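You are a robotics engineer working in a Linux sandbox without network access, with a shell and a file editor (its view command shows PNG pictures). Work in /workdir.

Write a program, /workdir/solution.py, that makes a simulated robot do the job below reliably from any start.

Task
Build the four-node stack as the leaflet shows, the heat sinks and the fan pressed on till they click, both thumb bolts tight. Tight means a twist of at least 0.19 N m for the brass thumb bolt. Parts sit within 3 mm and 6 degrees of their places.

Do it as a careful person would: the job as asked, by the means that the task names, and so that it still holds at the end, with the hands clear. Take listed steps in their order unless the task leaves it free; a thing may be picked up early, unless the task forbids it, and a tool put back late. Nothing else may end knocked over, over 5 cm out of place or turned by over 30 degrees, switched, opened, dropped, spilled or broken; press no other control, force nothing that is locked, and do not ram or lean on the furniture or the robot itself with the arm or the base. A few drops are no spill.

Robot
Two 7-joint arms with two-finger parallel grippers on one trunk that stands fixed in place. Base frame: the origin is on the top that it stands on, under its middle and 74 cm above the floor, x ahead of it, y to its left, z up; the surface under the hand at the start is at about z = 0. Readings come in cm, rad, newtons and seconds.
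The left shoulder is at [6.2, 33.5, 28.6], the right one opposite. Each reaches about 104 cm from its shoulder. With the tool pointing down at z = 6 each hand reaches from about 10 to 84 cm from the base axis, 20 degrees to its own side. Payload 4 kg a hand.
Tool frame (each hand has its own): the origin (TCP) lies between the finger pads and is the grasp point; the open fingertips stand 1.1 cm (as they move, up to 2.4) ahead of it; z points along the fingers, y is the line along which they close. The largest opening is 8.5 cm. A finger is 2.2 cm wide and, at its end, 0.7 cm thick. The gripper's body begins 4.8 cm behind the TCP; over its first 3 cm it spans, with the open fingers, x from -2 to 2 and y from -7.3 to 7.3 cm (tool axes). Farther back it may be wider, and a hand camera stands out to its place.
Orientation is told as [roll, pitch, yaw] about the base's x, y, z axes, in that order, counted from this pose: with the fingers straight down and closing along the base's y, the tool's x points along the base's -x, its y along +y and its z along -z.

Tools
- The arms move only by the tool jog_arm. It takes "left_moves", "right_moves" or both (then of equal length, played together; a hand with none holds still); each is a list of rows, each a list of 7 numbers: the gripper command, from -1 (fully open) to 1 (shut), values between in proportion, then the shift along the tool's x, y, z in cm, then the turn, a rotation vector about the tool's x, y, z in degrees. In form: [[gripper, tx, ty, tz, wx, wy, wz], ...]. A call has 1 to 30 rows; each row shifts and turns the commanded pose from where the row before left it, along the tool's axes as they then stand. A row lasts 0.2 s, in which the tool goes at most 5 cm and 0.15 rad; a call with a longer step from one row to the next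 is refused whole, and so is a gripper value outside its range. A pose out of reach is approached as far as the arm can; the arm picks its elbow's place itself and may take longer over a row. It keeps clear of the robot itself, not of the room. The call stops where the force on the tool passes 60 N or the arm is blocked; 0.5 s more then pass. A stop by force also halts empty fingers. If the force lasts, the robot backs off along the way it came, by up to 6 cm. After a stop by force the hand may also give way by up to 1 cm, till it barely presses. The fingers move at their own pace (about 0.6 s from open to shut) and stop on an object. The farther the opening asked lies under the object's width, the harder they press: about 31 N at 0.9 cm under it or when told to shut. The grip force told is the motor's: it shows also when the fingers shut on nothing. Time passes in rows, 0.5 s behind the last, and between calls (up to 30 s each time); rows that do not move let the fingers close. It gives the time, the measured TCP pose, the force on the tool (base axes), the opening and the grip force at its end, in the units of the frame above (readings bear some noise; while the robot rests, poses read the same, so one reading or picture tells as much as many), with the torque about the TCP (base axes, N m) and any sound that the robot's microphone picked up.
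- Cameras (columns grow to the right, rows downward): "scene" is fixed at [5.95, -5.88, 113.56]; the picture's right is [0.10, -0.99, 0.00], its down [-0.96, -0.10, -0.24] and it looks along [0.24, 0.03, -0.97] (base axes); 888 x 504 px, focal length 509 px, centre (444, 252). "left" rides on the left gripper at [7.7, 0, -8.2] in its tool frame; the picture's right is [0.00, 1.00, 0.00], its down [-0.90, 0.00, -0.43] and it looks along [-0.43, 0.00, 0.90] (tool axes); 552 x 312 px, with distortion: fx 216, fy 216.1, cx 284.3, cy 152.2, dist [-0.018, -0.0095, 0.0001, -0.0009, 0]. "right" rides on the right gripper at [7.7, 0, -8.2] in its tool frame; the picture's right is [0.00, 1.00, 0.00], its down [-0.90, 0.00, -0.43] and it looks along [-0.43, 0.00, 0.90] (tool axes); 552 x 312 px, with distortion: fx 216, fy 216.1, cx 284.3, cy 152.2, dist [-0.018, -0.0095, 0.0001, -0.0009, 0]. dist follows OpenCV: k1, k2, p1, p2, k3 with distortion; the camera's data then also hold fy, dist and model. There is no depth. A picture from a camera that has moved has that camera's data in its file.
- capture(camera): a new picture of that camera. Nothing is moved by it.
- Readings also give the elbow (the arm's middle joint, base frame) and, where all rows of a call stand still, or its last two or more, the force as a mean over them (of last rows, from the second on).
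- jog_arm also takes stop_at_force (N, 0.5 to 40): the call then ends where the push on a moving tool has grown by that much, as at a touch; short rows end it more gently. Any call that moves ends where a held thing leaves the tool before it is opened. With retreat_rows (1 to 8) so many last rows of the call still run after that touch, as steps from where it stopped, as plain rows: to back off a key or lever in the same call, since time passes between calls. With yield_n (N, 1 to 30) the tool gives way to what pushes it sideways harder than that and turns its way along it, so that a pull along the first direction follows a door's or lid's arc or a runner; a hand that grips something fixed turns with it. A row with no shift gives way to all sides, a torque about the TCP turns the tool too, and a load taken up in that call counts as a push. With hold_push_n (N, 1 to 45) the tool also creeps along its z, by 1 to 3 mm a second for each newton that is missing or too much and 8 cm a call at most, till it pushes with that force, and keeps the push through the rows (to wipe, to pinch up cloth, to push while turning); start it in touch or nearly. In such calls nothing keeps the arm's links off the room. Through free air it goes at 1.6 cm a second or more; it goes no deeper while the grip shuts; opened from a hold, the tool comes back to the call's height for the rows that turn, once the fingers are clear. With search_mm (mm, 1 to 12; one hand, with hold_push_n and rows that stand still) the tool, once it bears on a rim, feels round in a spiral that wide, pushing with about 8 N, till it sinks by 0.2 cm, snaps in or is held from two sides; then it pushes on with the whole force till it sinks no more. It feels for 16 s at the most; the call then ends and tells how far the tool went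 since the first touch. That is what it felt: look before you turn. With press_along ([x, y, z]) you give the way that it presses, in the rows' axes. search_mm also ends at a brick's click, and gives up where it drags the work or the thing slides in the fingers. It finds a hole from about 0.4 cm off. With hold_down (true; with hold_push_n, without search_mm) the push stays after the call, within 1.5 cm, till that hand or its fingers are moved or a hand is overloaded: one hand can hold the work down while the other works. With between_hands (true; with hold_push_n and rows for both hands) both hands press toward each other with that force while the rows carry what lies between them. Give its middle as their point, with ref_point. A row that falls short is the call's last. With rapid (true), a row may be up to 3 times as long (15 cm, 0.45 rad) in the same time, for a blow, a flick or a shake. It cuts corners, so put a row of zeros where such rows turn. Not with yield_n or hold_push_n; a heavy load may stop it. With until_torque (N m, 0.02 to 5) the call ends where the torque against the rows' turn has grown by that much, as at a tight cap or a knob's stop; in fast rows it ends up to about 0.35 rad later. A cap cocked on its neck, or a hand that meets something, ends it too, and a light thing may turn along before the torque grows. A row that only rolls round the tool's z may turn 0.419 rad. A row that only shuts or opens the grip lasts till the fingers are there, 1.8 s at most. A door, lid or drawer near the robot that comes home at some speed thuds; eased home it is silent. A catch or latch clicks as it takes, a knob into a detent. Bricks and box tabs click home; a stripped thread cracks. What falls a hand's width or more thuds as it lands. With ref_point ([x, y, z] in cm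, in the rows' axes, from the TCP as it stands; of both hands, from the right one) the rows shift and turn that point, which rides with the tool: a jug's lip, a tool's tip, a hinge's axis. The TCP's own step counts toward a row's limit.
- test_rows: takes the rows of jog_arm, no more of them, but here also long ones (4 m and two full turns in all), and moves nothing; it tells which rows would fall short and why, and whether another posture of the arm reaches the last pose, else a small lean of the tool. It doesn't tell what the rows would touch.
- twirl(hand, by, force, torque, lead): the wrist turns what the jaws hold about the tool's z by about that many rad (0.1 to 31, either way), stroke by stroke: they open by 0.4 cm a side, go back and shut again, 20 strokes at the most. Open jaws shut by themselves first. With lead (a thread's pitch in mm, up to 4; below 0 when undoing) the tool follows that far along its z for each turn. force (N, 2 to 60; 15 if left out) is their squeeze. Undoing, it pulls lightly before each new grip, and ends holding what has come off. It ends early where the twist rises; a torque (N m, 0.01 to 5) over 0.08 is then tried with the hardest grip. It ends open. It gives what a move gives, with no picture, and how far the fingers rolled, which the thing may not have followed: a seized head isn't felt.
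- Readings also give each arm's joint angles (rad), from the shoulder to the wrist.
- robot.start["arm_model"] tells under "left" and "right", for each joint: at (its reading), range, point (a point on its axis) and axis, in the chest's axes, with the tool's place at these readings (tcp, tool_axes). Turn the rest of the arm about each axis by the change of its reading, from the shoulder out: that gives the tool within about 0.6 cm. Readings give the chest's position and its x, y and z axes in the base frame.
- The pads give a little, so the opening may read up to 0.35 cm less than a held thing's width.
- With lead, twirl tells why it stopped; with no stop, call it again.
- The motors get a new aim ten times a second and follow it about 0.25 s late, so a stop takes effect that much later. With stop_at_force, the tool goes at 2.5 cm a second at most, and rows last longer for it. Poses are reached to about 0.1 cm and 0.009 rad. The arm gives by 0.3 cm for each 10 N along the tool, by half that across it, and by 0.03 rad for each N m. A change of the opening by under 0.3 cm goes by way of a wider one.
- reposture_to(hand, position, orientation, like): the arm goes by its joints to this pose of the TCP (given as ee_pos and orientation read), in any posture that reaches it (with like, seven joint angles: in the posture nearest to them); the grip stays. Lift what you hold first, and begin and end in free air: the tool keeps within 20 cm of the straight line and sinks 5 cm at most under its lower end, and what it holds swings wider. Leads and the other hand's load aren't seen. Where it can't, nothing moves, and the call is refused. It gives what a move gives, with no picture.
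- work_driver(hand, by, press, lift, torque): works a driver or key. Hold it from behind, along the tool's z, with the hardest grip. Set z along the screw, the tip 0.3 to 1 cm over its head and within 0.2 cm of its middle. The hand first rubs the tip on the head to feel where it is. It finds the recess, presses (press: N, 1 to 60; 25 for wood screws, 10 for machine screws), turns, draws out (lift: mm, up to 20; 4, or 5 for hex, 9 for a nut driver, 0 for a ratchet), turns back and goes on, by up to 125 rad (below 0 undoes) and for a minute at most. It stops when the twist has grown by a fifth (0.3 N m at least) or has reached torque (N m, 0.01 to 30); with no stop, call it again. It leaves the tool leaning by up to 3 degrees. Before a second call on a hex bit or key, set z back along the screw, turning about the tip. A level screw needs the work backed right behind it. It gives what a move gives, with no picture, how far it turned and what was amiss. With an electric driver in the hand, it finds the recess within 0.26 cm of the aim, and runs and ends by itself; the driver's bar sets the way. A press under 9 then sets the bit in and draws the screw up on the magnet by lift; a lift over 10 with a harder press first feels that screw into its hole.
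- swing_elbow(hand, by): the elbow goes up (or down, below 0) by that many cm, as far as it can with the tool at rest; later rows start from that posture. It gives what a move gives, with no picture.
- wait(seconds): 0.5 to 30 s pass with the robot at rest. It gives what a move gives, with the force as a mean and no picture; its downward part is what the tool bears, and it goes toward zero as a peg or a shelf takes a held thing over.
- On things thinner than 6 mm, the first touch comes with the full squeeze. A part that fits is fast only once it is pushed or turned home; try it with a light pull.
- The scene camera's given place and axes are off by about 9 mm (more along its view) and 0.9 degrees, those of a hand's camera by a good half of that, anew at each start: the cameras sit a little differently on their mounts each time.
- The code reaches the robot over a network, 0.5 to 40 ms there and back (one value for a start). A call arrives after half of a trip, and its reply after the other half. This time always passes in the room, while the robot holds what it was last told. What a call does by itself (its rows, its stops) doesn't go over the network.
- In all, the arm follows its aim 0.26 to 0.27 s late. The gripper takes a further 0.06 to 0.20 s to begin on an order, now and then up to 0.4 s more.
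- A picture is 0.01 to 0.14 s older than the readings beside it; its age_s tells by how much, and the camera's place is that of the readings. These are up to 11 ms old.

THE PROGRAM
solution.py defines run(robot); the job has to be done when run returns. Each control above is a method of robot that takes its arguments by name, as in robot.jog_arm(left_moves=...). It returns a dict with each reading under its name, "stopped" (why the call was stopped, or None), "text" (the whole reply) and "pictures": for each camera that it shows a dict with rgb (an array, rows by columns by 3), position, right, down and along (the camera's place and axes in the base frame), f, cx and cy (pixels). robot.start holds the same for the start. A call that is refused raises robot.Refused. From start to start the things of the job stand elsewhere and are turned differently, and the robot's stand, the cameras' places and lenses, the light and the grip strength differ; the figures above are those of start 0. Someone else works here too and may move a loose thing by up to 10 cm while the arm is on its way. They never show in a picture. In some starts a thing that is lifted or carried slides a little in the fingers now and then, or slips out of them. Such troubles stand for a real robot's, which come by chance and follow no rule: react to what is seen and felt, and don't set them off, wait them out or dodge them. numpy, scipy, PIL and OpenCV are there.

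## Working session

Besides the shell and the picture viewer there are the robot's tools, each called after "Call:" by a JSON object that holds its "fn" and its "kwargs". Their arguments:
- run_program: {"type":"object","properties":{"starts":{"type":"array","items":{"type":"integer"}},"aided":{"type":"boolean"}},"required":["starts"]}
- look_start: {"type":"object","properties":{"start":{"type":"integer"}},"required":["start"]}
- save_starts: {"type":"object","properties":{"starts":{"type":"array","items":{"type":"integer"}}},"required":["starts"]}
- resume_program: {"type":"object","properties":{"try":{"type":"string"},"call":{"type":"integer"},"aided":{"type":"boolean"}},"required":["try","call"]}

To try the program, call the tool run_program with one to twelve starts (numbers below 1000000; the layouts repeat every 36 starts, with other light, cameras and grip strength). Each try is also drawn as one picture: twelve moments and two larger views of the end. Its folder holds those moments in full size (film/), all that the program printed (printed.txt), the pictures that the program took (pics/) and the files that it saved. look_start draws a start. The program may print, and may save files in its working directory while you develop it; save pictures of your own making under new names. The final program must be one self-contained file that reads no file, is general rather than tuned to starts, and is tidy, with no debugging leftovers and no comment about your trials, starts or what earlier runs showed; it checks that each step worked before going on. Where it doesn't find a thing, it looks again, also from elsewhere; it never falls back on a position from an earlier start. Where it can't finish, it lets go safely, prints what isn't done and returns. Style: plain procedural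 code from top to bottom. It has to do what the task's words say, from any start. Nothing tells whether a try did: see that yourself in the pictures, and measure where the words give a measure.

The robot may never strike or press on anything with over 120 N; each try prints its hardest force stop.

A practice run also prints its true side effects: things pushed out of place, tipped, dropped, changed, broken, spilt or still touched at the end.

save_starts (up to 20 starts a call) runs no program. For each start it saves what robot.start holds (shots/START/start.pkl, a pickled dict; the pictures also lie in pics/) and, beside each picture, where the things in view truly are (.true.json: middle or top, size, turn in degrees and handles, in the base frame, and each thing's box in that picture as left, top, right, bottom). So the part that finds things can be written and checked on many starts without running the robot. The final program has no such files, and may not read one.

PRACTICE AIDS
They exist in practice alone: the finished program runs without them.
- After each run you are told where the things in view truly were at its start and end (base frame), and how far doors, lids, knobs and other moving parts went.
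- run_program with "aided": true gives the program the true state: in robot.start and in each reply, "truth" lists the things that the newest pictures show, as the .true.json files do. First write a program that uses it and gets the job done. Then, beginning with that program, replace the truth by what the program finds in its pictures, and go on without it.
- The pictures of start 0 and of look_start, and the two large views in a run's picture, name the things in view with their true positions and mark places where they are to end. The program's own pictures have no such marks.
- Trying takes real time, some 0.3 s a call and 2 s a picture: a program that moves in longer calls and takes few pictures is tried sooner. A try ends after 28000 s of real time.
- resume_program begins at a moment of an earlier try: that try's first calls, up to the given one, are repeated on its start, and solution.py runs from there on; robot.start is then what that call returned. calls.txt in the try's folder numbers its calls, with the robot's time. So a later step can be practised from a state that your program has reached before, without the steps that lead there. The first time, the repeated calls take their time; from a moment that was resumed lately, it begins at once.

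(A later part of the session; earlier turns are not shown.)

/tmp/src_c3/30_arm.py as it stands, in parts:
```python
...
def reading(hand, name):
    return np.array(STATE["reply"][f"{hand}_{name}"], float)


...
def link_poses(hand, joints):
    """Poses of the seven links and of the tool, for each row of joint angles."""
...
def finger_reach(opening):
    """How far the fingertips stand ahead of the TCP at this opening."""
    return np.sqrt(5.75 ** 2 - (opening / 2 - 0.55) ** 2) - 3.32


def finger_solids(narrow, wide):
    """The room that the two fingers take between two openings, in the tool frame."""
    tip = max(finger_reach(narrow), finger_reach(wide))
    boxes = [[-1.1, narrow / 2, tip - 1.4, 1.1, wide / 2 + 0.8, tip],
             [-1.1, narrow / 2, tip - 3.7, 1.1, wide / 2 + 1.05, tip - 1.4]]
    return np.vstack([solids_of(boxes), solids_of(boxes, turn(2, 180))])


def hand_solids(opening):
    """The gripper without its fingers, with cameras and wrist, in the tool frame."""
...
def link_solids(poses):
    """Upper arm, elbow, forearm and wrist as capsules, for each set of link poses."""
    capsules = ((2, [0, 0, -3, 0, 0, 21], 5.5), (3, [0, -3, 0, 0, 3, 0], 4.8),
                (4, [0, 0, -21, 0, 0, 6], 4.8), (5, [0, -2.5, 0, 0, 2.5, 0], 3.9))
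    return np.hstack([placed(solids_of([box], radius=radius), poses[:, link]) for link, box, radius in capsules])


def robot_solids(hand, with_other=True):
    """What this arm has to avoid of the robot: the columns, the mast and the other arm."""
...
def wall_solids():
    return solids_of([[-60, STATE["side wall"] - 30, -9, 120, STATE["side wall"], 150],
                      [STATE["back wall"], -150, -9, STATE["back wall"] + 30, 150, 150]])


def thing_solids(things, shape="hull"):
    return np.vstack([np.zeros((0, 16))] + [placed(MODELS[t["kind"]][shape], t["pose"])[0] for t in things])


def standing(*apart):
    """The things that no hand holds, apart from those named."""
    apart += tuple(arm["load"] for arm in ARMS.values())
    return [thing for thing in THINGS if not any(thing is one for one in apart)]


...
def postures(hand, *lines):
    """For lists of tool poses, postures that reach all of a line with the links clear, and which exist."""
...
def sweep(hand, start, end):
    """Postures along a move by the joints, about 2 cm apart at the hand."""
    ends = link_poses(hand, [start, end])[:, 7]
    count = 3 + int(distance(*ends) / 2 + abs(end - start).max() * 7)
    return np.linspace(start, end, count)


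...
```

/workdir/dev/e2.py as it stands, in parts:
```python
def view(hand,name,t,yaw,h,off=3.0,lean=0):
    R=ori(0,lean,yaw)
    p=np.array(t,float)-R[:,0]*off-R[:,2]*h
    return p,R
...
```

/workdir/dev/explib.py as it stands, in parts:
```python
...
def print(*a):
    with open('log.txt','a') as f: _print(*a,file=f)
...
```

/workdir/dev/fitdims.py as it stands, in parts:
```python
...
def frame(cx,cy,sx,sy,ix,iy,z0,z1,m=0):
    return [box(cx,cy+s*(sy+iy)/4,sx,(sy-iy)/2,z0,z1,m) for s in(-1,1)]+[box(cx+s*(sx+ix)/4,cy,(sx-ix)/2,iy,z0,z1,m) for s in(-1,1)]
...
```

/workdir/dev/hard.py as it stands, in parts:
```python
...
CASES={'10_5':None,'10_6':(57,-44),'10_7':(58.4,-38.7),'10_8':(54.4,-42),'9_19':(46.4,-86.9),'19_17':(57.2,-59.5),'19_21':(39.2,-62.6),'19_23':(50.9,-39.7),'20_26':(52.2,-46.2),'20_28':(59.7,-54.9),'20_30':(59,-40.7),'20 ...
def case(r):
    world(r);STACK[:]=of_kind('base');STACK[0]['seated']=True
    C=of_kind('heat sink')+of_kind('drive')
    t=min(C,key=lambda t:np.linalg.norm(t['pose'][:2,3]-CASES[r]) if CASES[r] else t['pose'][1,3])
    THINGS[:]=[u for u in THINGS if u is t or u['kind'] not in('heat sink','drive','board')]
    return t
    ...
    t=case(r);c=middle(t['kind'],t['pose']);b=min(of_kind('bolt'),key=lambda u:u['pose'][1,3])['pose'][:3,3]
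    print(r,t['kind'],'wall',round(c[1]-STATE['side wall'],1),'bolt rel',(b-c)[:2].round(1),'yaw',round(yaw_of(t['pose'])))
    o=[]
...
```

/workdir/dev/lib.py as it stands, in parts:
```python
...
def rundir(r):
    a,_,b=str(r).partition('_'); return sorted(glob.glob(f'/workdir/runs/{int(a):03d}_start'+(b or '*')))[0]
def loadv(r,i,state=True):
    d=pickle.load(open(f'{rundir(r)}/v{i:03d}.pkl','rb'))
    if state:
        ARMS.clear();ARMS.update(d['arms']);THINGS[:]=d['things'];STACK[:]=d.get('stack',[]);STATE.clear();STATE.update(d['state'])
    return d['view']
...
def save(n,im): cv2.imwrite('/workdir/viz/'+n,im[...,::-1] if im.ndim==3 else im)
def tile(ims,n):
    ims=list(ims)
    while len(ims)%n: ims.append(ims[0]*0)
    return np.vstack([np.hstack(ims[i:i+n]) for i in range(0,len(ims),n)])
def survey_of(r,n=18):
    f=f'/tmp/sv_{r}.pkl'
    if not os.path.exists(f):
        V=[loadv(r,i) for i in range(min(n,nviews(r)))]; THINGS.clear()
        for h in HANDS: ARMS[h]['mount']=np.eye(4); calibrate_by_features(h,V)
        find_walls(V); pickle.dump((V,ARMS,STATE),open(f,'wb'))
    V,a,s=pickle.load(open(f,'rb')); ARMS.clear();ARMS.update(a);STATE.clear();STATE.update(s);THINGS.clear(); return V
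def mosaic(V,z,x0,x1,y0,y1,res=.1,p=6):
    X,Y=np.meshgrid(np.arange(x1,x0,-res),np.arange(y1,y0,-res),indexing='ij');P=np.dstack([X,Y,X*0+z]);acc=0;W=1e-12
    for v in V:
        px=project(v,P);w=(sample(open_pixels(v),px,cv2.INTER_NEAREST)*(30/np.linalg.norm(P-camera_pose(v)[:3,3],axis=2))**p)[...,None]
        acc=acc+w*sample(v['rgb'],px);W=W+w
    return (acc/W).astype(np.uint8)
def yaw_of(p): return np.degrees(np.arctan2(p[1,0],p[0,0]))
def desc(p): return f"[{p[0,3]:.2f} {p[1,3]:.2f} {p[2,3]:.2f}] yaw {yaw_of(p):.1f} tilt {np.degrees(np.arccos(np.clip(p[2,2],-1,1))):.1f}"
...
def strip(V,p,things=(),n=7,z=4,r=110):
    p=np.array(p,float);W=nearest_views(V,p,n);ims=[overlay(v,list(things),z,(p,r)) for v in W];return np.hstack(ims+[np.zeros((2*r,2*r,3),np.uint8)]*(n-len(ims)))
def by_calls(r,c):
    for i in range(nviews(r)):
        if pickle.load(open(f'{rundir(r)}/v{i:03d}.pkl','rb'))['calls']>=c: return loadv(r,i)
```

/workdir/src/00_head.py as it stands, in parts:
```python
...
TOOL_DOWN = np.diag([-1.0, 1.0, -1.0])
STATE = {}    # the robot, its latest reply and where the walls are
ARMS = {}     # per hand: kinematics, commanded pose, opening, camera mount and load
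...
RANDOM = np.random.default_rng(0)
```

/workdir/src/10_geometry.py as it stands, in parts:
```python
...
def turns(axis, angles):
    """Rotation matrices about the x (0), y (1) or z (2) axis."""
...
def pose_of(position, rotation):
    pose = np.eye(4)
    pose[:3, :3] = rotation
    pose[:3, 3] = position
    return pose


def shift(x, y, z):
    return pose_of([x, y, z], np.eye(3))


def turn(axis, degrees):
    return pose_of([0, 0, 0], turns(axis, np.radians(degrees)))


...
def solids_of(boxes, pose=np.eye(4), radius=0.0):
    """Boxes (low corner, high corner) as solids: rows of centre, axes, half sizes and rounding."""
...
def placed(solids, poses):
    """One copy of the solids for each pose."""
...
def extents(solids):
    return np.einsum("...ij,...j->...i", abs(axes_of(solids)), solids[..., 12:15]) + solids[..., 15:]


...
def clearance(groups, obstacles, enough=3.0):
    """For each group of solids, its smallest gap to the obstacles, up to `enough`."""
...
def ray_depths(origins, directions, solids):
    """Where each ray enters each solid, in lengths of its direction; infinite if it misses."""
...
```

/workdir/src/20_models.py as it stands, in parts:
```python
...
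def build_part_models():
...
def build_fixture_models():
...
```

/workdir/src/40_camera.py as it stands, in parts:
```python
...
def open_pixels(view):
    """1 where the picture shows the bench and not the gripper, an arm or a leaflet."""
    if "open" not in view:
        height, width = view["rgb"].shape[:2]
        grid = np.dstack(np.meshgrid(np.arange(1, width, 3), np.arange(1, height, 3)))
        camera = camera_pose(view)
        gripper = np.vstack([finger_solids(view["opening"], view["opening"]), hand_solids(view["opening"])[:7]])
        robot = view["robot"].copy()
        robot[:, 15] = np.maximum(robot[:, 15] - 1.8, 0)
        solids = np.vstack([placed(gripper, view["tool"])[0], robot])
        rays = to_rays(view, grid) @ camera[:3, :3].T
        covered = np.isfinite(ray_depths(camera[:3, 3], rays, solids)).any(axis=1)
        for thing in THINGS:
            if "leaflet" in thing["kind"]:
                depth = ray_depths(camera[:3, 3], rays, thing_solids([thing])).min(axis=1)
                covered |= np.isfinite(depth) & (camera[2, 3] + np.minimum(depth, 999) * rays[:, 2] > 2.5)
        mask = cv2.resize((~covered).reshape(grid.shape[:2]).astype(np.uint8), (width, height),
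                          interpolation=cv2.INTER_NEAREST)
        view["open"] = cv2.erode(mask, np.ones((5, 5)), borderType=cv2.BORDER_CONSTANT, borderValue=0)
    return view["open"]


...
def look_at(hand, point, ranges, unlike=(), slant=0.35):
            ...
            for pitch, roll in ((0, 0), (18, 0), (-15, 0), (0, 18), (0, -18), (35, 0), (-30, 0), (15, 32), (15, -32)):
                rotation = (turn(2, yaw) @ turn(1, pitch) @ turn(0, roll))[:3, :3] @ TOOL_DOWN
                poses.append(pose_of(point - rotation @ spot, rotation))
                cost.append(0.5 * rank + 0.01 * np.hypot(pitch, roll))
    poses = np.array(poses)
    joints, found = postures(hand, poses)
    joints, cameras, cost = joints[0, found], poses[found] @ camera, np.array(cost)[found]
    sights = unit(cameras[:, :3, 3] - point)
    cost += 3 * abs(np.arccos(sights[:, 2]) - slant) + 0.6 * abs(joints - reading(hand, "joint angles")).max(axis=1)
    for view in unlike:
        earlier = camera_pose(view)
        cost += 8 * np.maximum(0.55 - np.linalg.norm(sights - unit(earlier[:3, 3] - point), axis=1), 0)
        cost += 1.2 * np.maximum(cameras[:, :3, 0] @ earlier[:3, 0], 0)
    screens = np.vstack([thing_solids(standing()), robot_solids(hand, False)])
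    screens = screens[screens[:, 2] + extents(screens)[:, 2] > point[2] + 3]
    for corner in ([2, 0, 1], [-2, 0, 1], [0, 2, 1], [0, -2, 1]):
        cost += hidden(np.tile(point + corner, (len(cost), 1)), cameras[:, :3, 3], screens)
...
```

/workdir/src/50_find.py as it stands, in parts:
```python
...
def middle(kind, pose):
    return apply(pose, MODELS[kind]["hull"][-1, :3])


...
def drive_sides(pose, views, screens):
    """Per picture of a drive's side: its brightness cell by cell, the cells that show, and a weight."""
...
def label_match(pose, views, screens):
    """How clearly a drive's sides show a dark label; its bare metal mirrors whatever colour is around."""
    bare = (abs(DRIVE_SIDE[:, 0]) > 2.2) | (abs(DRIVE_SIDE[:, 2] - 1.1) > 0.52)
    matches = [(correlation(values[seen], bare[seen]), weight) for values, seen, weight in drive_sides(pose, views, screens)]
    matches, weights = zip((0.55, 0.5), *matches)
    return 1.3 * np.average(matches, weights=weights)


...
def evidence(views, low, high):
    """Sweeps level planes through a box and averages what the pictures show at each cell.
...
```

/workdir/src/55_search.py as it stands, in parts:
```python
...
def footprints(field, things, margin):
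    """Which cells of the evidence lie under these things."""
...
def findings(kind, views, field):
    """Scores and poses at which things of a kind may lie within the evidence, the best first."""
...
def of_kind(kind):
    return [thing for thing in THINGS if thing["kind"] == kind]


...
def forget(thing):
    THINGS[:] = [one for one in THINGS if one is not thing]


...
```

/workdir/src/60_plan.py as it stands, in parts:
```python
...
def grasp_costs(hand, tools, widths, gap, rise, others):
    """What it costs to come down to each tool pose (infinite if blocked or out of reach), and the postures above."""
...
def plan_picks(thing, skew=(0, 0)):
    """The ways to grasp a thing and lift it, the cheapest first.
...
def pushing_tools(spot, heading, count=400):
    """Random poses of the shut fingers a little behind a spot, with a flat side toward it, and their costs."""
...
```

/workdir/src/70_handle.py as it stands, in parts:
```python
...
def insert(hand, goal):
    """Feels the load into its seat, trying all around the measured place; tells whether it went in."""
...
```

View /workdir/viz/a.png

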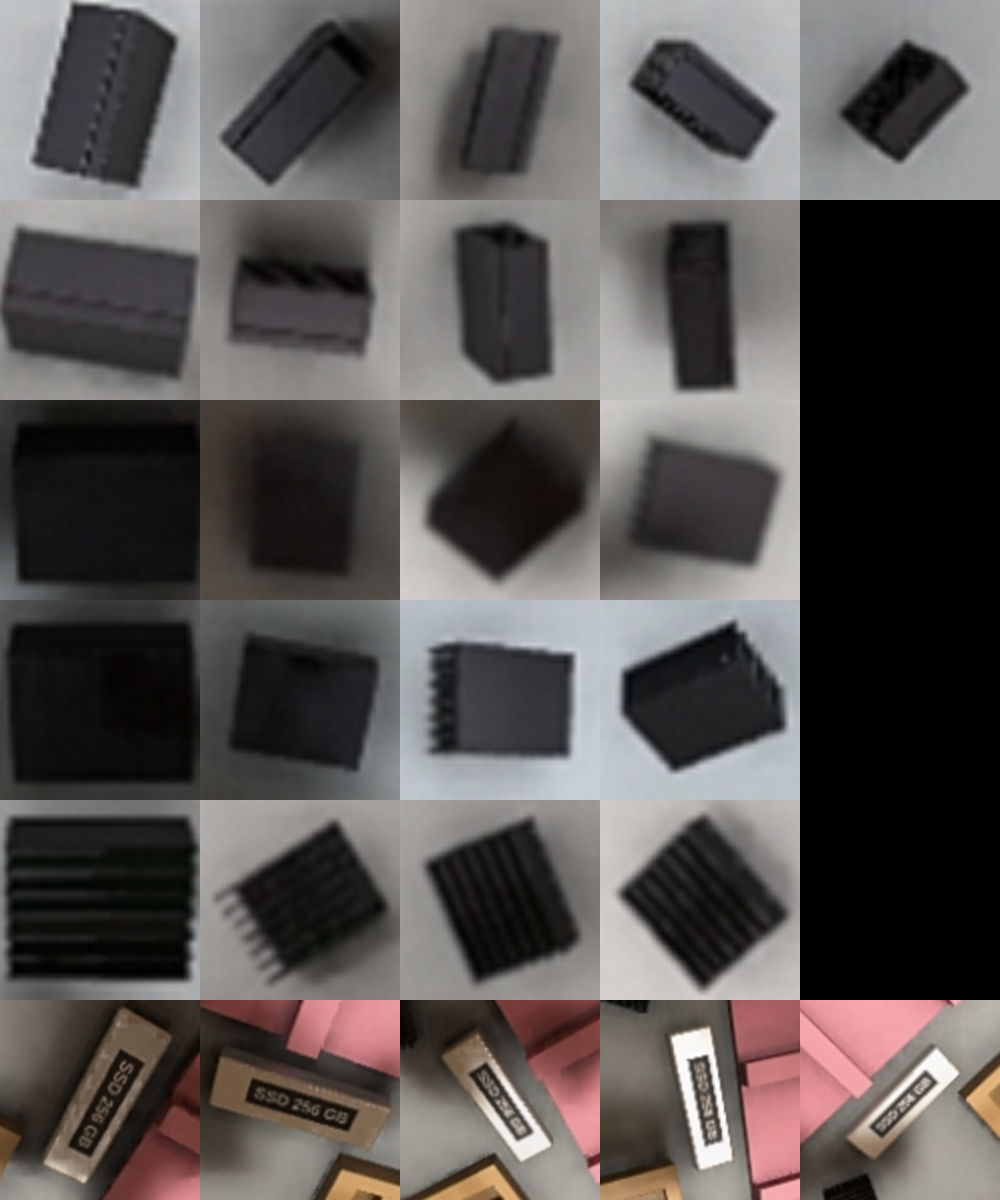

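```bash
cd /workdir
cat > /tmp/a.py <<'EOF'
import sys; sys.argv=sys.argv[:1]
exec(open('/workdir/dev/hard.py').read())
ims=[]
for r in CASES:
    t=case(r);c=middle(t['kind'],t['pose']);V=survey_of(r);t=case(r);s=STATE['side wall']
    print(r,t['kind'],'x',c[0].round(1),'side',s,'wall',round(c[1]-s,1),'bolts rel',*[(b['pose'][:3,3]-c)[:2].round(1) for b in of_kind('bolt')],'yaw',round(yaw_of(t['pose'])))
    im=mosaic(V,1,34,72,s-2,s+30,.16)
    for b in of_kind('bolt'): cv2.circle(im,(int((s+30-b['pose'][1,3])/.16),int((72-b['pose'][0,3])/.16)),8,(255,255,0),1)
    cv2.circle(im,(int((s+30-c[1])/.16),int((72-c[0])/.16)),15,(255,0,0),1);cv2.line(im,(187,0),(187,300),(0,255,0));cv2.putText(im,r,(2,14),0,.5,(0,0,255),2);ims.append(im[:237,:200])
save('a.png',tile(ims,6))
EOF
python /tmp/a.py
```

```text
10_5 heat sink x 46.7 side -44.5 wall 3.2 bolts rel [-4.3 11.9] [-2.7  7. ] yaw 167
10_6 heat sink x 57.0 side -49.5 wall 5.5 bolts rel [-2.6 10.6] [-2.4  5.5] yaw 155
10_7 heat sink x 58.4 side -44.5 wall 5.8 bolts rel [-4.2 10.8] [-4.   5.6] yaw 68
10_8 heat sink x 54.4 side -44.5 wall 2.5 bolts rel [1.5 8.2] [ 1.5 13.4] yaw 74
9_19 heat sink x 46.4 side -89.5 wall 2.6 bolts rel [ 2.7 13. ] [2.9 7.8] yaw 18
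19_17 drive x 57.2 side -64.5 wall 5.0 bolts rel [-2.   5.2] [-2.7 10.4] yaw 10
19_21 heat sink x 39.2 side -64.25 wall 1.7 bolts rel [ 0.8 14.4] [1.9 9.3] yaw 150
19_23 heat sink x 50.9 side -44.5 wall 4.8 bolts rel [1.4 6.8] [ 1.6 12. ] yaw 178
20_26 heat sink x 52.2 side -49.5 wall 3.3 bolts rel [ 0.9 10.2] [3.7 5.9] yaw 1
20_28 heat sink x 59.7 side -59.5 wall 4.6 bolts rel [-4.7  5.4] [-4.8 10.6] yaw 116
20_30 heat sink x 59.1 side -44.5 wall 3.8 bolts rel [-5.4  5.7] [-5.7 10.9] yaw 4
20_31 heat sink x 54.6 side -44.25 wall 3.7 bolts rel [-1.  6.] [-0.9 11.2] yaw 80
```

View /workdir/viz/a.png

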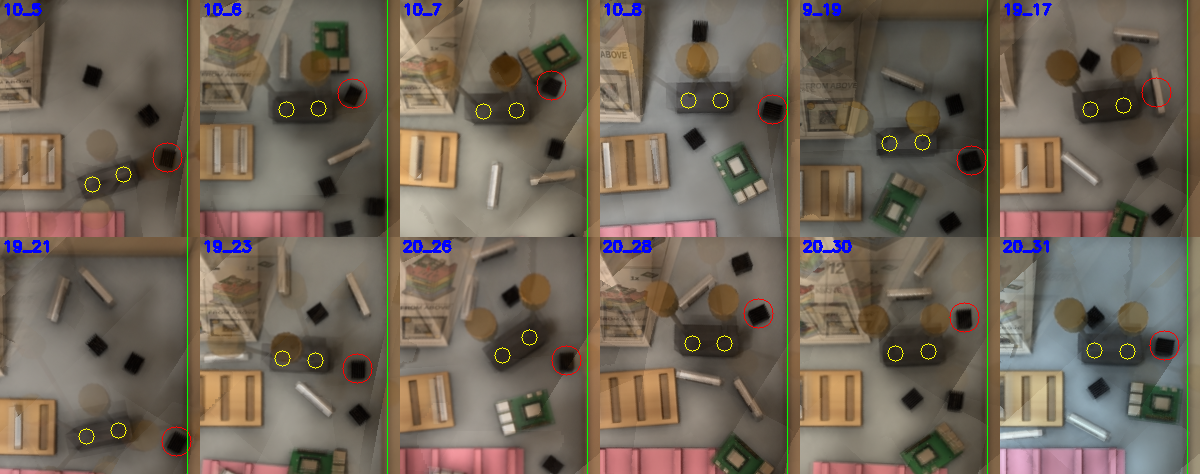

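```bash
cd /workdir && cat > /tmp/a.py <<'EOF'
import sys; R=sys.argv[1:]; sys.argv=sys.argv[:1]
exec(open('/workdir/dev/hard.py').read())
def free_grasps(t,n=2500,rollmax=16):
    c=middle(t['kind'],t['pose'])
    yaw,lean,roll,sl=RANDOM.uniform([0,-56,-rollmax,-.5],[360,56,rollmax,.5],(n,4)).T
    Rr=turns(2,np.radians(yaw))@turns(0,np.radians(roll))@turns(1,np.radians(lean))@TOOL_DOWN
    w=abs(Rr[:,:,1]@t['pose'][:3,:3])@[2.8,2.2,.8]; w=np.ceil(w*2.5)/2.5
    tips=c*[1,1,0]+turns(2,np.radians(yaw))[:,:,0]*(sl-1.1*np.sin(np.radians(lean)))[:,None];tips[:,2]=.1+abs(Rr[:,2,0])*1.1+abs(Rr[:,2,1])*(w/2+1.1)
    T=np.array([pose_of(p,r)@shift(0,0,-finger_reach(x)) for p,r,x in zip(tips,Rr,w)])
    k=np.isfinite(grasp_costs('right',T,w,.6,5,standing(t))[0]);return f"{k.sum()}/{abs(roll[k]).min():.0f}" if k.any() else '-'
for r in R:
    t=case(r);here=t['pose'];o=[]
    if t['kind']=='drive': continue
    for dx in (-9,-6,-3,0,3,6,9):
        t['pose']=shift(dx,0,0)@here;o.append(free_grasps(t))
    t['pose']=here;hull=thing_solids([t]);P=[]
    for h in (-30,-15,0,15,30,150,165,180,195,210):
        way=turn(2,h)[:3,0];spot=hull[0,:3]+ray_depths(hull[0,:3],way[None],hull)[0,0]*way-[0,0,extents(hull)[0,2]-.15]
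        T,own=pushing_tools(spot,h,3000);T=T[np.isfinite(grasp_costs('right',T,0*own,0,5,standing())[0])];k=[len(T)]
        for L in (4,7):
            if len(T): T=T[np.isfinite(grasp_costs('right',shift(*way*L)@T,np.zeros(len(T)),0,5,standing(t))[0])]
            k.append(len(T))
        if k[1]:P.append(f'{h}:{k[0]},{k[1]},{k[2]}')
    print(r,'picks',*o,'| push',*P)
EOF
export OMP_NUM_THREADS=1; time (python /tmp/a.py 10_5 10_6 10_7 10_8 9_19 19_21 & python /tmp/a.py 19_23 20_26 20_28 20_30 20_31; wait)
```

```text
19_23 picks 208/0 132/0 19/1 - - 11/3 47/0 | push -30:174,7,0 -15:151,2,0 0:103,4,0
20_26 picks 157/0 90/0 31/0 1/13 - - 3/13 | push -15:131,1,0 0:98,8,0 15:28,1,0
20_28 picks 24/0 - - 2/14 27/1 67/0 27/0 | push
20_30 picks 1/11 - - 2/7 12/0 18/1 22/1 | push
20_31 picks 97/1 16/1 - - - 10/4 51/1 | push
10_5 picks 5/4 - - 2/14 26/1 118/0 180/0 | push 0:2,1,1 180:91,14,1 195:150,16,1 210:255,8,0
10_6 picks 124/0 17/1 - - 15/4 77/0 99/0 | push 180:29,4,0
10_7 picks 70/0 1/11 - 2/9 53/1 103/0 103/0 | push 0:16,1,0 180:39,6,0
10_8 picks 88/0 41/1 3/4 - - - 1/3 | push -15:105,1,0 0:52,5,0
9_19 picks 112/0 70/0 23/1 - - - 2/14 | push -30:201,14,0 -15:175,26,0 0:86,23,2 180:5,5,5
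19_21 picks 9/1 1/7 1/8 - - - 7/2 | push
real	0m16.197s
user	0m29.382s
sys	0m0.712s
```

```bash
cd /workdir && cat > /tmp/a.py <<'EOF'
import sys; R=sys.argv[1:]; sys.argv=sys.argv[:1]
exec(open('/workdir/dev/hard.py').read())
for r in R:
    t=case(r);hull=thing_solids([t]);others=standing(t)
    knobs=[solids_of([np.tile(middle("bolt", one["pose"]), 2)], radius=1.25) for one in others if one["kind"] == "bolt"]
    room=np.vstack([thing_solids(others,"solids"),*knobs,wall_solids(),solids_of([[-9,-150,-9,120,150,-.15]])])
    for h in (0,180):
        way=turn(2,h)[:3,0];spot=hull[0,:3]+ray_depths(hull[0,:3],way[None],hull)[0,0]*way-[0,0,extents(hull)[0,2]-.15]
        X=RANDOM.uniform([-65,-45,0],[65,45,360],(4000,3))
        for it in range(3):
            Rr=turns(1,np.radians(X[:,0]))@turns(0,np.radians(X[:,1]))@turns(2,np.radians(X[:,2]))@TOOL_DOWN
            tips=np.tile(spot-way*1.5,(len(X),1));tips[:,2]+=abs(Rr[:,2])@[1.1,.75,0]
            T=np.array([pose_of(p,q) for p,q in zip(tips,Rr)])@shift(0,0,-2.4)
            c=np.min([clearance(placed(hand_solids(0),shift(*way*L)@T),room,2) for L in (0,3,6)],axis=0)
            ok=postures('right',T,shift(*way*6)@T)[1]
            if it==0: i=np.argmax(c);free=(c[i].round(2),X[i].round())
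            c[~ok]=-9;i=np.argsort(-c)[:20];best=(c[i[0]].round(2),X[i[0]].round());X=np.repeat(X[i],60,0)+RANDOM.normal(0,4,(1200,3))
        print(r,h,'no IK',*free,'IK',*best)
EOF
export OMP_NUM_THREADS=1; time (python /tmp/a.py 10_5 10_6 10_8 9_19  > /tmp/o1 & python /tmp/a.py 19_21 19_23 20_26 20_31 >/tmp/o2; wait; cat /tmp/o1 /tmp/o2)
```

```text
10_5 0 no IK 0.86 [ 40. -19. 277.] IK 1.3 [ 40. -23. 286.]
10_5 180 no IK 0.68 [ 29. -19. 268.] IK 1.23 [ 39. -20. 283.]
10_6 0 no IK 0.45 [-48.  -5. 279.] IK 0.45 [-44.  -6. 286.]
10_6 180 no IK -0.18 [-37.  -3. 280.] IK 0.52 [-45.  -6. 286.]
10_8 0 no IK 0.46 [-31. -21. 278.] IK 0.9 [-33. -22. 281.]
10_8 180 no IK 0.88 [-42. -24. 272.] IK 1.04 [-35. -23. 276.]
9_19 0 no IK 0.76 [-30. -24. 273.] IK 1.18 [-43. -24. 275.]
9_19 180 no IK 0.89 [-41. -21. 273.] IK 1.25 [-42. -23. 265.]
19_21 0 no IK 0.33 [-48. -24. 274.] IK -0.04 [-19. -22. 298.]
19_21 180 no IK 0.32 [-47. -25. 249.] IK -0.15 [ 44. -20. 274.]
19_23 0 no IK 0.93 [-39. -11. 267.] IK 0.72 [-29.  -9. 270.]
19_23 180 no IK 0.98 [-46. -13. 262.] IK 0.76 [-29. -12. 286.]
20_26 0 no IK 0.99 [-45. -18. 268.] IK 0.31 [-35. -24.  40.]
20_26 180 no IK 0.88 [-44. -18. 277.] IK 0.4 [-34. -24.  36.]
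20_31 0 no IK -0.33 [-41. -14. 274.] IK -0.02 [-38. -13. 281.]
20_31 180 no IK 0.11 [-46. -15. 277.] IK 0.09 [-36. -13. 282.]
real	0m4.281s
user	0m8.095s
sys	0m0.130s
```

```bash
cd /workdir && cat > /tmp/a.py <<'EOF'
import sys; R=sys.argv[1:]; sys.argv=sys.argv[:1]
exec(open('/workdir/dev/hard.py').read())
for r in R:
    t=case(r);o=[]
    for k in range(3):
        for roll in (0,7,14):
            P=[(p[0]['cost'],y) for y in range(-45,46,5) for s in ((1,-1) if roll else (1,)) for p in [plan_picks(t,(y,s*roll))] if p];o.append(f'r{roll}:{len(P)}'+(f'({min(P)[0]:.0f},y{min(P)[1]})' if P else ''))
        o.append('|')
        if k<2: forget(min(of_kind('bolt'),key=lambda b:b['pose'][1,3]))
    print(r,*o)
EOF
export OMP_NUM_THREADS=1; time (python /tmp/a.py 10_5 10_6 10_7 10_8 9_19 19_17 > /tmp/o1 & python /tmp/a.py 19_21 19_23 20_26 20_28 20_30 20_31 >/tmp/o2; wait; cat /tmp/o1 /tmp/o2)
```

```text
10_5 r0:0 r7:0 r14:0 | r0:3(2,y0) r7:3(3,y5) r14:3(4,y0) | r0:10(2,y0) r7:16(3,y0) r14:4(4,y5) |
10_6 r0:0 r7:0 r14:0 | r0:0 r7:1(3,y15) r14:0 | r0:11(3,y20) r7:24(3,y15) r14:3(4,y-10) |
10_7 r0:0 r7:1(4,y-20) r14:0 | r0:4(3,y-15) r7:12(3,y0) r14:6(3,y0) | r0:15(3,y10) r7:35(3,y0) r14:11(3,y0) |
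10_8 r0:0 r7:0 r14:0 | r0:0 r7:2(6,y30) r14:1(7,y20) | r0:2(5,y30) r7:5(6,y25) r14:7(4,y0) |
9_19 r0:0 r7:0 r14:0 | r0:2(3,y0) r7:3(4,y-5) r14:3(5,y-5) | r0:4(3,y0) r7:6(4,y-5) r14:4(4,y0) |
19_17 r0:0 r7:0 r14:1(6,y-10) | r0:4(4,y30) r7:12(4,y20) r14:12(4,y0) | r0:11(3,y0) r7:24(4,y0) r14:22(4,y0) |
19_21 r0:0 r7:0 r14:0 | r0:0 r7:0 r14:0 | r0:0 r7:0 r14:0 |
19_23 r0:0 r7:0 r14:1(3,y0) | r0:1(3,y25) r7:6(3,y5) r14:3(3,y0) | r0:13(1,y0) r7:26(2,y0) r14:6(3,y0) |
20_26 r0:0 r7:0 r14:0 | r0:0 r7:0 r14:0 | r0:7(2,y-5) r7:15(3,y0) r14:3(3,y0) |
20_28 r0:0 r7:0 r14:2(4,y-15) | r0:0 r7:2(5,y35) r14:4(4,y-15) | r0:12(2,y0) r7:27(3,y0) r14:18(3,y0) |
20_30 r0:0 r7:1(4,y-20) r14:1(4,y-5) | r0:1(3,y-10) r7:5(3,y-5) r14:4(3,y0) | r0:8(2,y0) r7:19(2,y0) r14:5(3,y0) |
20_31 r0:0 r7:0 r14:0 | r0:0 r7:0 r14:0 | r0:6(3,y0) r7:12(3,y0) r14:9(4,y5) |
real	0m41.279s
user	1m18.379s
sys	0m0.720s
```

```bash
cd /workdir && cat > /tmp/e.py <<'EOF'
import sys; sys.path.insert(0,'dev'); from sub import *
put('30_','hand_solids','''def bar(start, end, half):
    """A link of a finger between two pivots (y, z), `half` cm thick to either side."""
    dy, dz = np.subtract(end, start)
    pose = shift(0, *start) @ turn(0, np.degrees(np.arctan2(dz, dy)))
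    return solids_of([[0.3 - half, -0.3, -0.4, half - 0.3, np.hypot(dy, dz) + 0.3, 0.4]], pose, 0.35)


def gripper_solids(opening):
    """The palm and the links that carry the fingers, in the tool frame."""
    tip, side, crank = finger_reach(opening), opening / 2, 0.7 - 0.095 * opening
    knuckle, heel = (3.06 + 3.17 * np.cos(crank), 3.17 * np.sin(crank) - 8.35), (side + 2.57, tip - 5.1)
    links = np.vstack([bar((3.06, -8.35), knuckle, 1.45), bar(knuckle, heel, 1.45), bar(heel, (side + 0.8, tip - 3.9), 1.45),
                       bar((1.32, -7.75), (side + 0.75, tip - 4.45), 2)])
    return np.vstack([links, placed(links, turn(2, 180))[0], solids_of([[-2.1, -4.3, -10.5, 2.1, 4.3, -6.3]])])


def hand_solids(opening):
    """The gripper without its fingers, with cameras and wrist, in the tool frame."""
    boxes = [[-5.8, -2, -12, -3, 2, -8.3], [6.4, -2.1, -11.5, 10, 2.1, -8.0], [3, -1, -12.6, 7, 1, -10.2],
             [3, -4.6, -17, 7.7, 4.6, -13.6]]
    return np.vstack([gripper_solids(opening), solids_of(boxes), solids_of([[0, 0, -31, 0, 0, -11.5]], radius=3.9)])
''')
sub('40_','hand_solids(view["opening"])[:7]','gripper_solids(view["opening"])')
EOF
python /tmp/e.py; cat > /tmp/b.py <<'EOF'
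exec(open('/workdir/dev/lib.py').read())
build_part_models();build_fixture_models()
ims=[]
for r,c in (('21_37',5),('21_37',100),('21_37',78),('21_46',57)):
    v=by_calls(r,c);v.pop('open',0);m=open_pixels(v);im=(255*(v['rgb']/255)**.6).astype(np.uint8);im[cv2.morphologyEx(m,cv2.MORPH_GRADIENT,np.ones((2,2)))>0]=(255,0,0);ims.append(im)
save('a.png',tile(ims,2))
EOF
python /tmp/b.py; export OMP_NUM_THREADS=1; sed -i 's/for k in range(3)/for k in range(1)/' /tmp/a.py; (python /tmp/a.py 10_5 10_6 10_7 10_8 9_19 19_17 > /tmp/o1 & python /tmp/a.py 19_21 19_23 20_26 20_28 20_30 20_31 >/tmp/o2; wait; cat /tmp/o1 /tmp/o2)
```

```text
10_5 r0:0 r7:0 r14:0 |
10_6 r0:0 r7:0 r14:0 |
10_7 r0:2(4,y-35) r7:9(3,y10) r14:4(3,y0) |
10_8 r0:0 r7:0 r14:0 |
9_19 r0:0 r7:0 r14:0 |
19_17 r0:0 r7:6(4,y10) r14:0 |
19_21 r0:0 r7:0 r14:0 |
19_23 r0:0 r7:0 r14:1(3,y0) |
20_26 r0:1(8,y-35) r7:1(8,y-30) r14:0 |
20_28 r0:0 r7:2(3,y5) r14:2(4,y-15) |
20_30 r0:0 r7:1(3,y0) r14:2(4,y0) |
20_31 r0:0 r7:0 r14:0 |
```

View /workdir/viz/a.png

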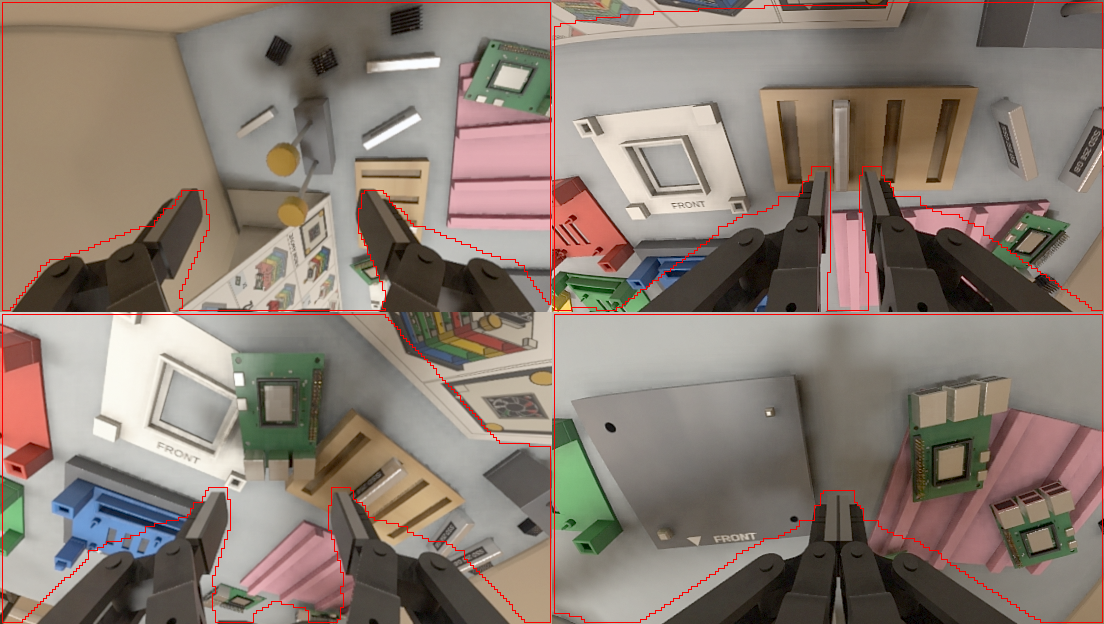

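```bash
cd /workdir && cat > /tmp/e.py <<'EOF'
import sys; sys.path.insert(0,'dev'); from sub import *
put('30_','gripper_solids','''def gripper_solids(opening):
    """The palm and the links that carry the fingers, in the tool frame."""
    tip, side, crank = finger_reach(opening), opening / 2, 0.7 - 0.095 * opening
    knuckle = (3.06 + 3.17 * np.cos(crank), 3.17 * np.sin(crank) - 8.35)
    heel, root = (side + 2.57, tip - 5.1), (side + 0.75, tip - 4.45)
    links = np.vstack([bar((3.06, -8.35), knuckle, 1.45), bar(knuckle, heel, 1.45), bar(heel, root, 1.45),
                       bar((1.32, -7.75), root, 2)])
    return np.vstack([links, placed(links, turn(2, 180))[0], solids_of([[-2.1, -4.3, -10.5, 2.1, 4.3, -6.3]])])
''')
EOF
python /tmp/e.py; cat > /tmp/a.py <<'EOF'
import sys; R=sys.argv[1:]; sys.argv=sys.argv[:1]
exec(open('/workdir/dev/hard.py').read())
for r in R:
    t=case(r);hull=thing_solids([t]);others=standing(t)
    knobs=[solids_of([np.tile(middle("bolt", one["pose"]), 2)], radius=1.25) for one in others if one["kind"] == "bolt"]
    room=np.vstack([thing_solids(others,"solids"),*knobs,wall_solids(),solids_of([[-9,-150,-9,120,150,-.15]])])
    for h in (0,180):
      o=[]
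      for op,side in ((0,0),(8.4,1),(8.4,-1)):
        way=turn(2,h)[:3,0];spot=hull[0,:3]+ray_depths(hull[0,:3],way[None],hull)[0,0]*way-[0,0,extents(hull)[0,2]-.3]
        X=RANDOM.uniform([-70,-60,0],[70,45,360],(5000,3))
        for it in range(4):
            Rr=turns(1,np.radians(X[:,0]))@turns(0,np.radians(X[:,1]))@turns(2,np.radians(X[:,2]))@TOOL_DOWN
            tips=np.tile(spot-way*1.5,(len(X),1));tips[:,2]+=abs(Rr[:,2])@[1.1,.75,0]
            T=np.array([pose_of(p,q) for p,q in zip(tips,Rr)])@shift(0,side*4.6,-finger_reach(op))
            c=np.min([clearance(placed(hand_solids(op),shift(*way*L)@T),room,2) for L in (0,3,6)],axis=0)
            f=np.min([clearance(placed(finger_solids(op,op),shift(*way*L)@T),room,2) for L in (0,3,6)],axis=0)
            ok=postures('right',T,shift(*way*6)@T)[1]&(f>.1)
            c[~ok]=-9;i=np.argsort(-c)[:20];best=(c[i[0]].round(2),X[i[0]].round());X=np.repeat(X[i],60,0)+RANDOM.normal(0,4,(1200,3))
        o+=best
      print(r,h,*o)
EOF
export OMP_NUM_THREADS=1; time (python /tmp/a.py 10_5 10_6 10_8 9_19  > /tmp/o1 & python /tmp/a.py 19_21 19_23 20_26 20_31 >/tmp/o2; wait; cat /tmp/o1 /tmp/o2)
```

```text
10_5 0 1.65 [ 39. -22. 277.] 0.8 [  6. -25. 258.] 0.49 [ 48. -18. 271.]
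10_5 180 1.63 [ 37. -22. 275.] 0.74 [  7. -24. 259.] 0.44 [ 49. -20. 271.]
10_6 0 0.58 [-44.  -6. 288.] 0.34 [  6. -13. 253.] -0.36 [  4. -24.  86.]
10_6 180 0.52 [-43.  -6. 289.] 0.34 [  5. -13. 253.] -0.38 [  3. -24.  88.]
10_8 0 1.1 [-43. -24. 291.] -0.05 [-48. -14. 286.] -0.06 [-66. -39.  85.]
10_8 180 1.24 [-41. -25. 288.] -0.0 [-46. -15. 285.] 0.1 [-63. -40.  84.]
9_19 0 1.59 [-45. -24. 269.] 0.78 [-60. -21. 275.] 0.93 [ -7. -28. 279.]
9_19 180 1.59 [-41. -24. 270.] 0.8 [-60. -21. 276.] 0.92 [ -7. -30. 279.]
19_21 0 0.25 [ 40. -22. 231.] -0.1 [-33. -11. 301.] -0.26 [ 49. -10. 234.]
19_21 180 0.33 [ 44. -22. 232.] -0.11 [-33. -11. 302.] -0.22 [ 52. -13. 244.]
19_23 0 0.82 [-29. -11. 297.] 0.09 [-37.  -2. 284.] 0.74 [-11. -22. 294.]
19_23 180 0.86 [-29. -11. 298.] 0.09 [-37.  -4. 278.] 0.85 [-10. -22. 293.]
20_26 0 0.85 [-34. -18. 277.] 0.15 [-62. -38. 261.] 0.03 [-64. -39.  72.]
20_26 180 0.87 [-33. -19. 276.] 0.17 [-62. -39. 261.] 0.09 [-63. -39.  72.]
20_31 0 -0.12 [-38. -12. 288.] -0.05 [  9. -22. 253.] -0.82 [  6. -32.  80.]
20_31 180 0.16 [-36. -13. 278.] -0.66 [ 11. -29. 253.] -0.95 [ 24.  -6. 267.]
real	0m17.818s
user	0m34.372s
sys	0m0.143s
```

```bash
cd /workdir && for s in 36 37 38 46 48; do echo == $s; grep -E "(found|spare) (drive|heat)" runs/021_start$s/log.txt | sed -E 's/ [0-9]+s r[0-9]+ c[0-9]+\]//; s/heat sink/S/; s/drive/D/; s/ +/ /g; s/\[//g; s/\]//' | awk '{k=$1; if(k!=p){printf "\n%s:",k; n=0; p=k} if($3!=q){n=0;q=$3} if($2=="found"||n++<1) printf " %s%s%s(%.0f,%.0f%s)", ($2=="found"?"+":"-"),$3,$4,$5,$6,($11>3?" t" int($11):"")}' | cut -c1-260| head -14; echo; done
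```

```text
== 36

55: +S0.51(11,-27) +S0.4(69,-29) +S0.36(60,-29) +S0.36(64,-40) +D0.28(41,-20) +D0.28(48,-19) +D0.23(46,-35) +D0.12(34,12) +D0.11(34,12) +D0.1(34,12)
278: +D0.19(47,33) -D0.17(36,51 t90)
325: +S0.43(34,30)
487: +D0.2(34,12)
530: +S0.44(18,18)
556: +S0.48(25,14 t90) -S0.16(25,1 t82)
607: +S0.21(24,14)
754: +S0.22(25,16 t5) -S0.17(21,-1 t106)
876: +S0.16(34,13)
998: +S0.36(38,13 t90) -S0.15(53,24 t96)
1021: +S0.41(38,13 t90) -S0.15(41,29 t5)
1074: +S0.16(31,-1 t95) -S0.13(32,1 t89)
1097: +S0.48(38,13 t90) -S0.22(31,-2 t97)

== 37

55: +S0.39(59,-40) +S0.37(45,-40) +S0.36(26,-41) +S0.32(54,-37) +D0.27(46,-15) +D0.22(45,-36) +D0.2(46,-29) +D0.17(64,-31)
416: +S0.39(44,20)

== 38

54: +S0.39(5,-68) +S0.36(8,-63) +S0.35(27,-86) +D0.26(41,-64) +D0.24(65,-77) +D0.23(36,-87) +D0.23(32,-48)
128: +S0.33(13,-66)
282: +D0.18(20,-62 t41) -D0.14(12,-81)
298: +D0.37(12,-81)
344: +S0.32(41,-79) -S0.19(39,-81)
359: +S0.35(41,-79) -S0.13(40,-81)
374: +S0.34(41,-79) -S0.18(40,-81)
389: +S0.33(42,-79)
468: +D0.33(26,5) -D0.26(36,-14)
481: +D0.15(35,19) -D0.13(36,-14)
494: +D0.16(44,37) -D0.13(25,25)
510: +D0.14(61,40) -D0.12(36,21)
535: +D0.12(52,45) +D0.12(46,49) +D0.11(46,49) +D0.11(46,49) +D0.11(48,44) +D0.11(45,50) +D0.11(48,49) +D0.11(46,49) +D0.1(50,45 t5) +D0.1(48,49) +D0.1(45,50)

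== 46

53: +S0.37(46,-61) +S0.36(38,-63) +S0.31(57,-68) +S0.29(17,-68) +D0.29(34,-69) +D0.28(48,-47) +D0.27(47,-43) +D0.24(46,-39) -D0.17(62,-53)
1037: +S0.34(37,1)
1125: +D0.3(38,-58)

== 48

54: +S0.4(20,-53) +S0.4(61,-48) +S0.37(33,-53) +D0.29(34,-38 t90) +D0.24(58,-53) +D0.17(42,-29) +D0.15(60,-42) -D0.1(69,-32)
229: +S0.44(37,14)
345: +D0.23(40,15)
510: +D0.31(34,-38 t90)
570: +D0.29(34,-38 t90) -D0.19(69,-19)
604: +D0.23(37,-41 t90) -D0.13(32,-20 t28)
627: +D0.3(37,-41 t90) -D0.14(25,-22 t11)
653: +D0.39(52,-48) -D0.32(36,-44 t90)
670: +D0.25(34,-44 t90)
699: +D0.4(52,-47) -D0.36(36,-41 t90)
719: +D0.25(34,-41 t90)
742: +D0.39(52,-49) -D0.34(36,-41 t90)
764: +D0.23(34,-41 t90)
```

```bash
cd /workdir && cat >> dev/lib.py <<'EOF'
def vs(r,a,b):
    """views taken between two call numbers; state as of the last"""
    import re
    ids=[int(m[2]) for m in (re.match(r'\[(\d+) .*view (\d+)',l) for l in open(rundir(r)+'/log.txt')) if m and a<=int(m[1])<=b]
    return [loadv(r,i) for i in ids]
EOF
cat > /tmp/a.py <<'EOF'
exec(open('/workdir/dev/lib.py').read())
build_part_models();build_fixture_models()
rows=[]
for r,b,c in (('21_48',653,(36,-44)),('21_38',468,(36,-14)),('21_38',282,(12,-81))):
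    V=vs(r,b-9,b)[-3:];c=np.array(c);f=evidence(V,[*np.maximum(c-19,[-4,STATE['side wall']]),0],[*c+19,4.4]);f["maps"][:, :, footprints(f, standing(), 0.3)] = 0
    F=findings('drive',V,f);S=thing_solids(standing(),'solids');row=[]
    for sel in (lambda p:np.linalg.norm(p[:2,3]-c)<2.5,lambda p:np.linalg.norm(p[:2,3]-c)>6):
        s,p=next(x for x in F if sel(x[1]));print(r,round(s,2),desc(p),round(label_match(p,V,S),2),[(round(seen.mean(),2),round(w,1)) for _,seen,w in drive_sides(p,V,S)])
        row.append(strip(V,middle('drive',p),[{'kind':'drive','pose':p}],3,2,100))
    rows.append(np.hstack(row))
save('a.png',np.vstack(rows))
EOF
python /tmp/a.py
```

```text
21_48 0.26 [34.18 -44.21 0.55] yaw 88.6 tilt 90.0 0.94 [(np.float64(1.0), np.float64(9.2)), (np.float64(1.0), np.float64(7.5)), (np.float64(1.0), np.float64(8.1))]
21_48 0.16 [50.80 -42.89 -0.00] yaw -178.4 tilt 0.0 0.72 []
21_38 0.26 [36.02 -13.77 0.00] yaw 173.3 tilt 0.0 0.82 [(np.float64(1.0), np.float64(0.1)), (np.float64(1.0), np.float64(2.3)), (np.float64(1.0), np.float64(4.5))]
21_38 0.32 [25.55 4.61 -0.00] yaw 0.3 tilt 0.0 0.72 []
21_38 0.13 [12.03 -81.29 0.00] yaw 149.5 tilt 0.0 0.78 [(np.float64(1.0), np.float64(2.3)), (np.float64(1.0), np.float64(1.0)), (np.float64(1.0), np.float64(3.0))]
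21_38 0.03 [26.81 -85.15 0.00] yaw 161.1 tilt 0.0 0.51 [(np.float64(0.7), np.float64(0.3)), (np.float64(0.9), np.float64(1.5))]
```

View /workdir/viz/a.png

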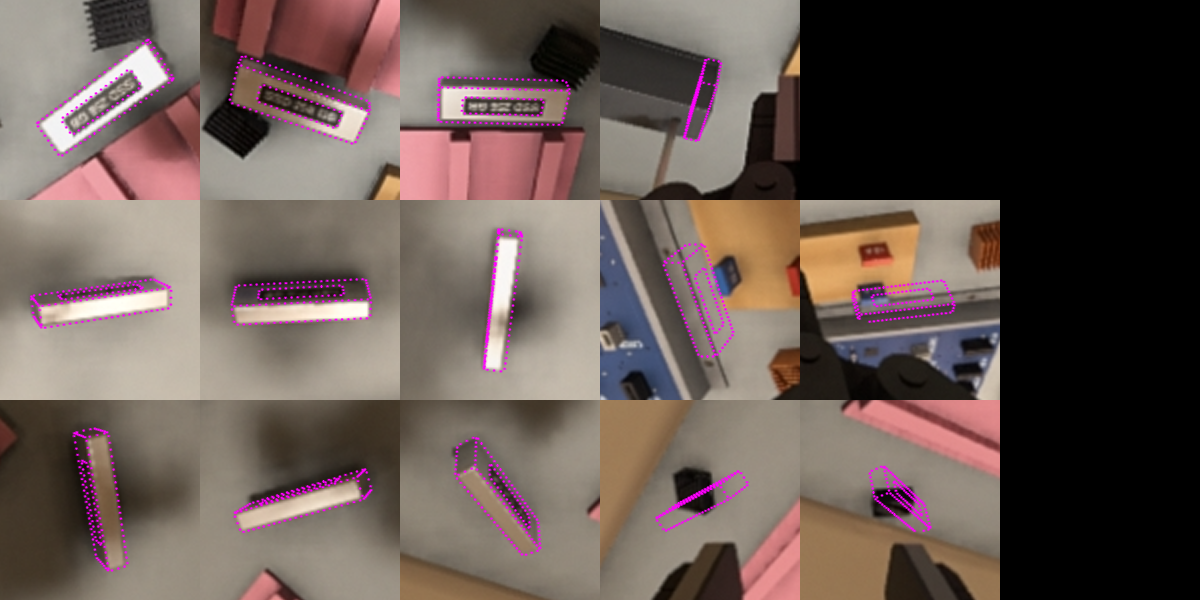

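```bash
cd /workdir && cat > /tmp/a.py <<'EOF'
exec(open('/workdir/dev/lib.py').read())
import re
for r in ('21_36','21_38','21_48'):
    L=open(rundir(r)+'/log.txt').read().split('\n');seen=set()
    for i,l in enumerate(L):
        if 'REFUSED' in l:
            c=int(l[1:].split()[0]);q=np.array(eval(l[l.rindex('['):]));v=vs(r,0,c)[-1];h=v['hand']
            if (c,round(q[0],2)) in seen: continue
            seen.add((c,round(q[0],2)));q0=reading(h,'joint angles');P=link_poses(h,sweep(h,q0,q))
            print(r,c,h,q0,q,'z',P[:,7,2,3].min().round(1),'self',clearance(link_solids(P),robot_solids(h),20).min().round(1),l[30:75])
print(ARMS['left']['limits'])
EOF
python /tmp/a.py; grep -h REFUSED runs/0[012]*/log.txt | wc -l; grep -A1 REFUSED runs/021_start48/log.txt | cut -c1-150
```

```text
21_36 1006 left [-0.54  0.95 -0.28  2.42 -1.6   0.78 -2.9 ] [-0.19  0.74  0.    1.77 -0.58  1.01 -0.66] z 7.1 self 4.5 D reposture_to it found no way there; nothing
21_36 1006 left [-0.54  0.95 -0.28  2.42 -1.6   0.78 -2.9 ] [-0.1   0.72  0.    1.82 -0.64  0.95 -0.7 ] z 6.9 self 4.5 D reposture_to it found no way there; nothing
21_38 327 right [-1.3   0.66  0.01  1.98 -1.7   0.21 -1.11] [-0.88  0.49 -0.    1.99 -0.81  0.79 -0.48] z 8.0 self 4.5 posture_to it found no way there; nothing mov
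21_38 327 right [-1.3   0.66  0.01  1.98 -1.7   0.21 -1.11] [-0.89  0.48 -0.    2.05 -0.8   0.74 -0.47] z 8.0 self 4.5 posture_to it found no way there; nothing mov
21_38 327 right [-1.3   0.66  0.01  1.98 -1.7   0.21 -1.11] [-0.94  0.5  -0.    2.   -0.9   0.7  -0.55] z 8.0 self 4.5 posture_to it found no way there; nothing mov
21_48 173 left [ 1.23  0.7  -0.29  1.82  0.71  0.32 -2.3 ] [1.26 0.57 0.   1.19 0.   1.38 1.87] z 7.9 self 4.5 posture_to it found no way there; nothing mov
[3.05 2.2  3.05 2.53 3.05 2.04 3.05]
13
[173 325s r281 c36] REFUSED reposture_to it found no way there; nothing moved [22.326453591541522, -17.976564589224065, 27.211803194165118] [1.2585187
[174 325s r282 c36]   . repos l [ 14.34 -21.05  16.55] [  22.4   -3.7 -159.7] F [ 0.1 -0.7 -0.3] o 1.89  dq=0.02  head pan, tilt: [-0.503, 1.073]
```

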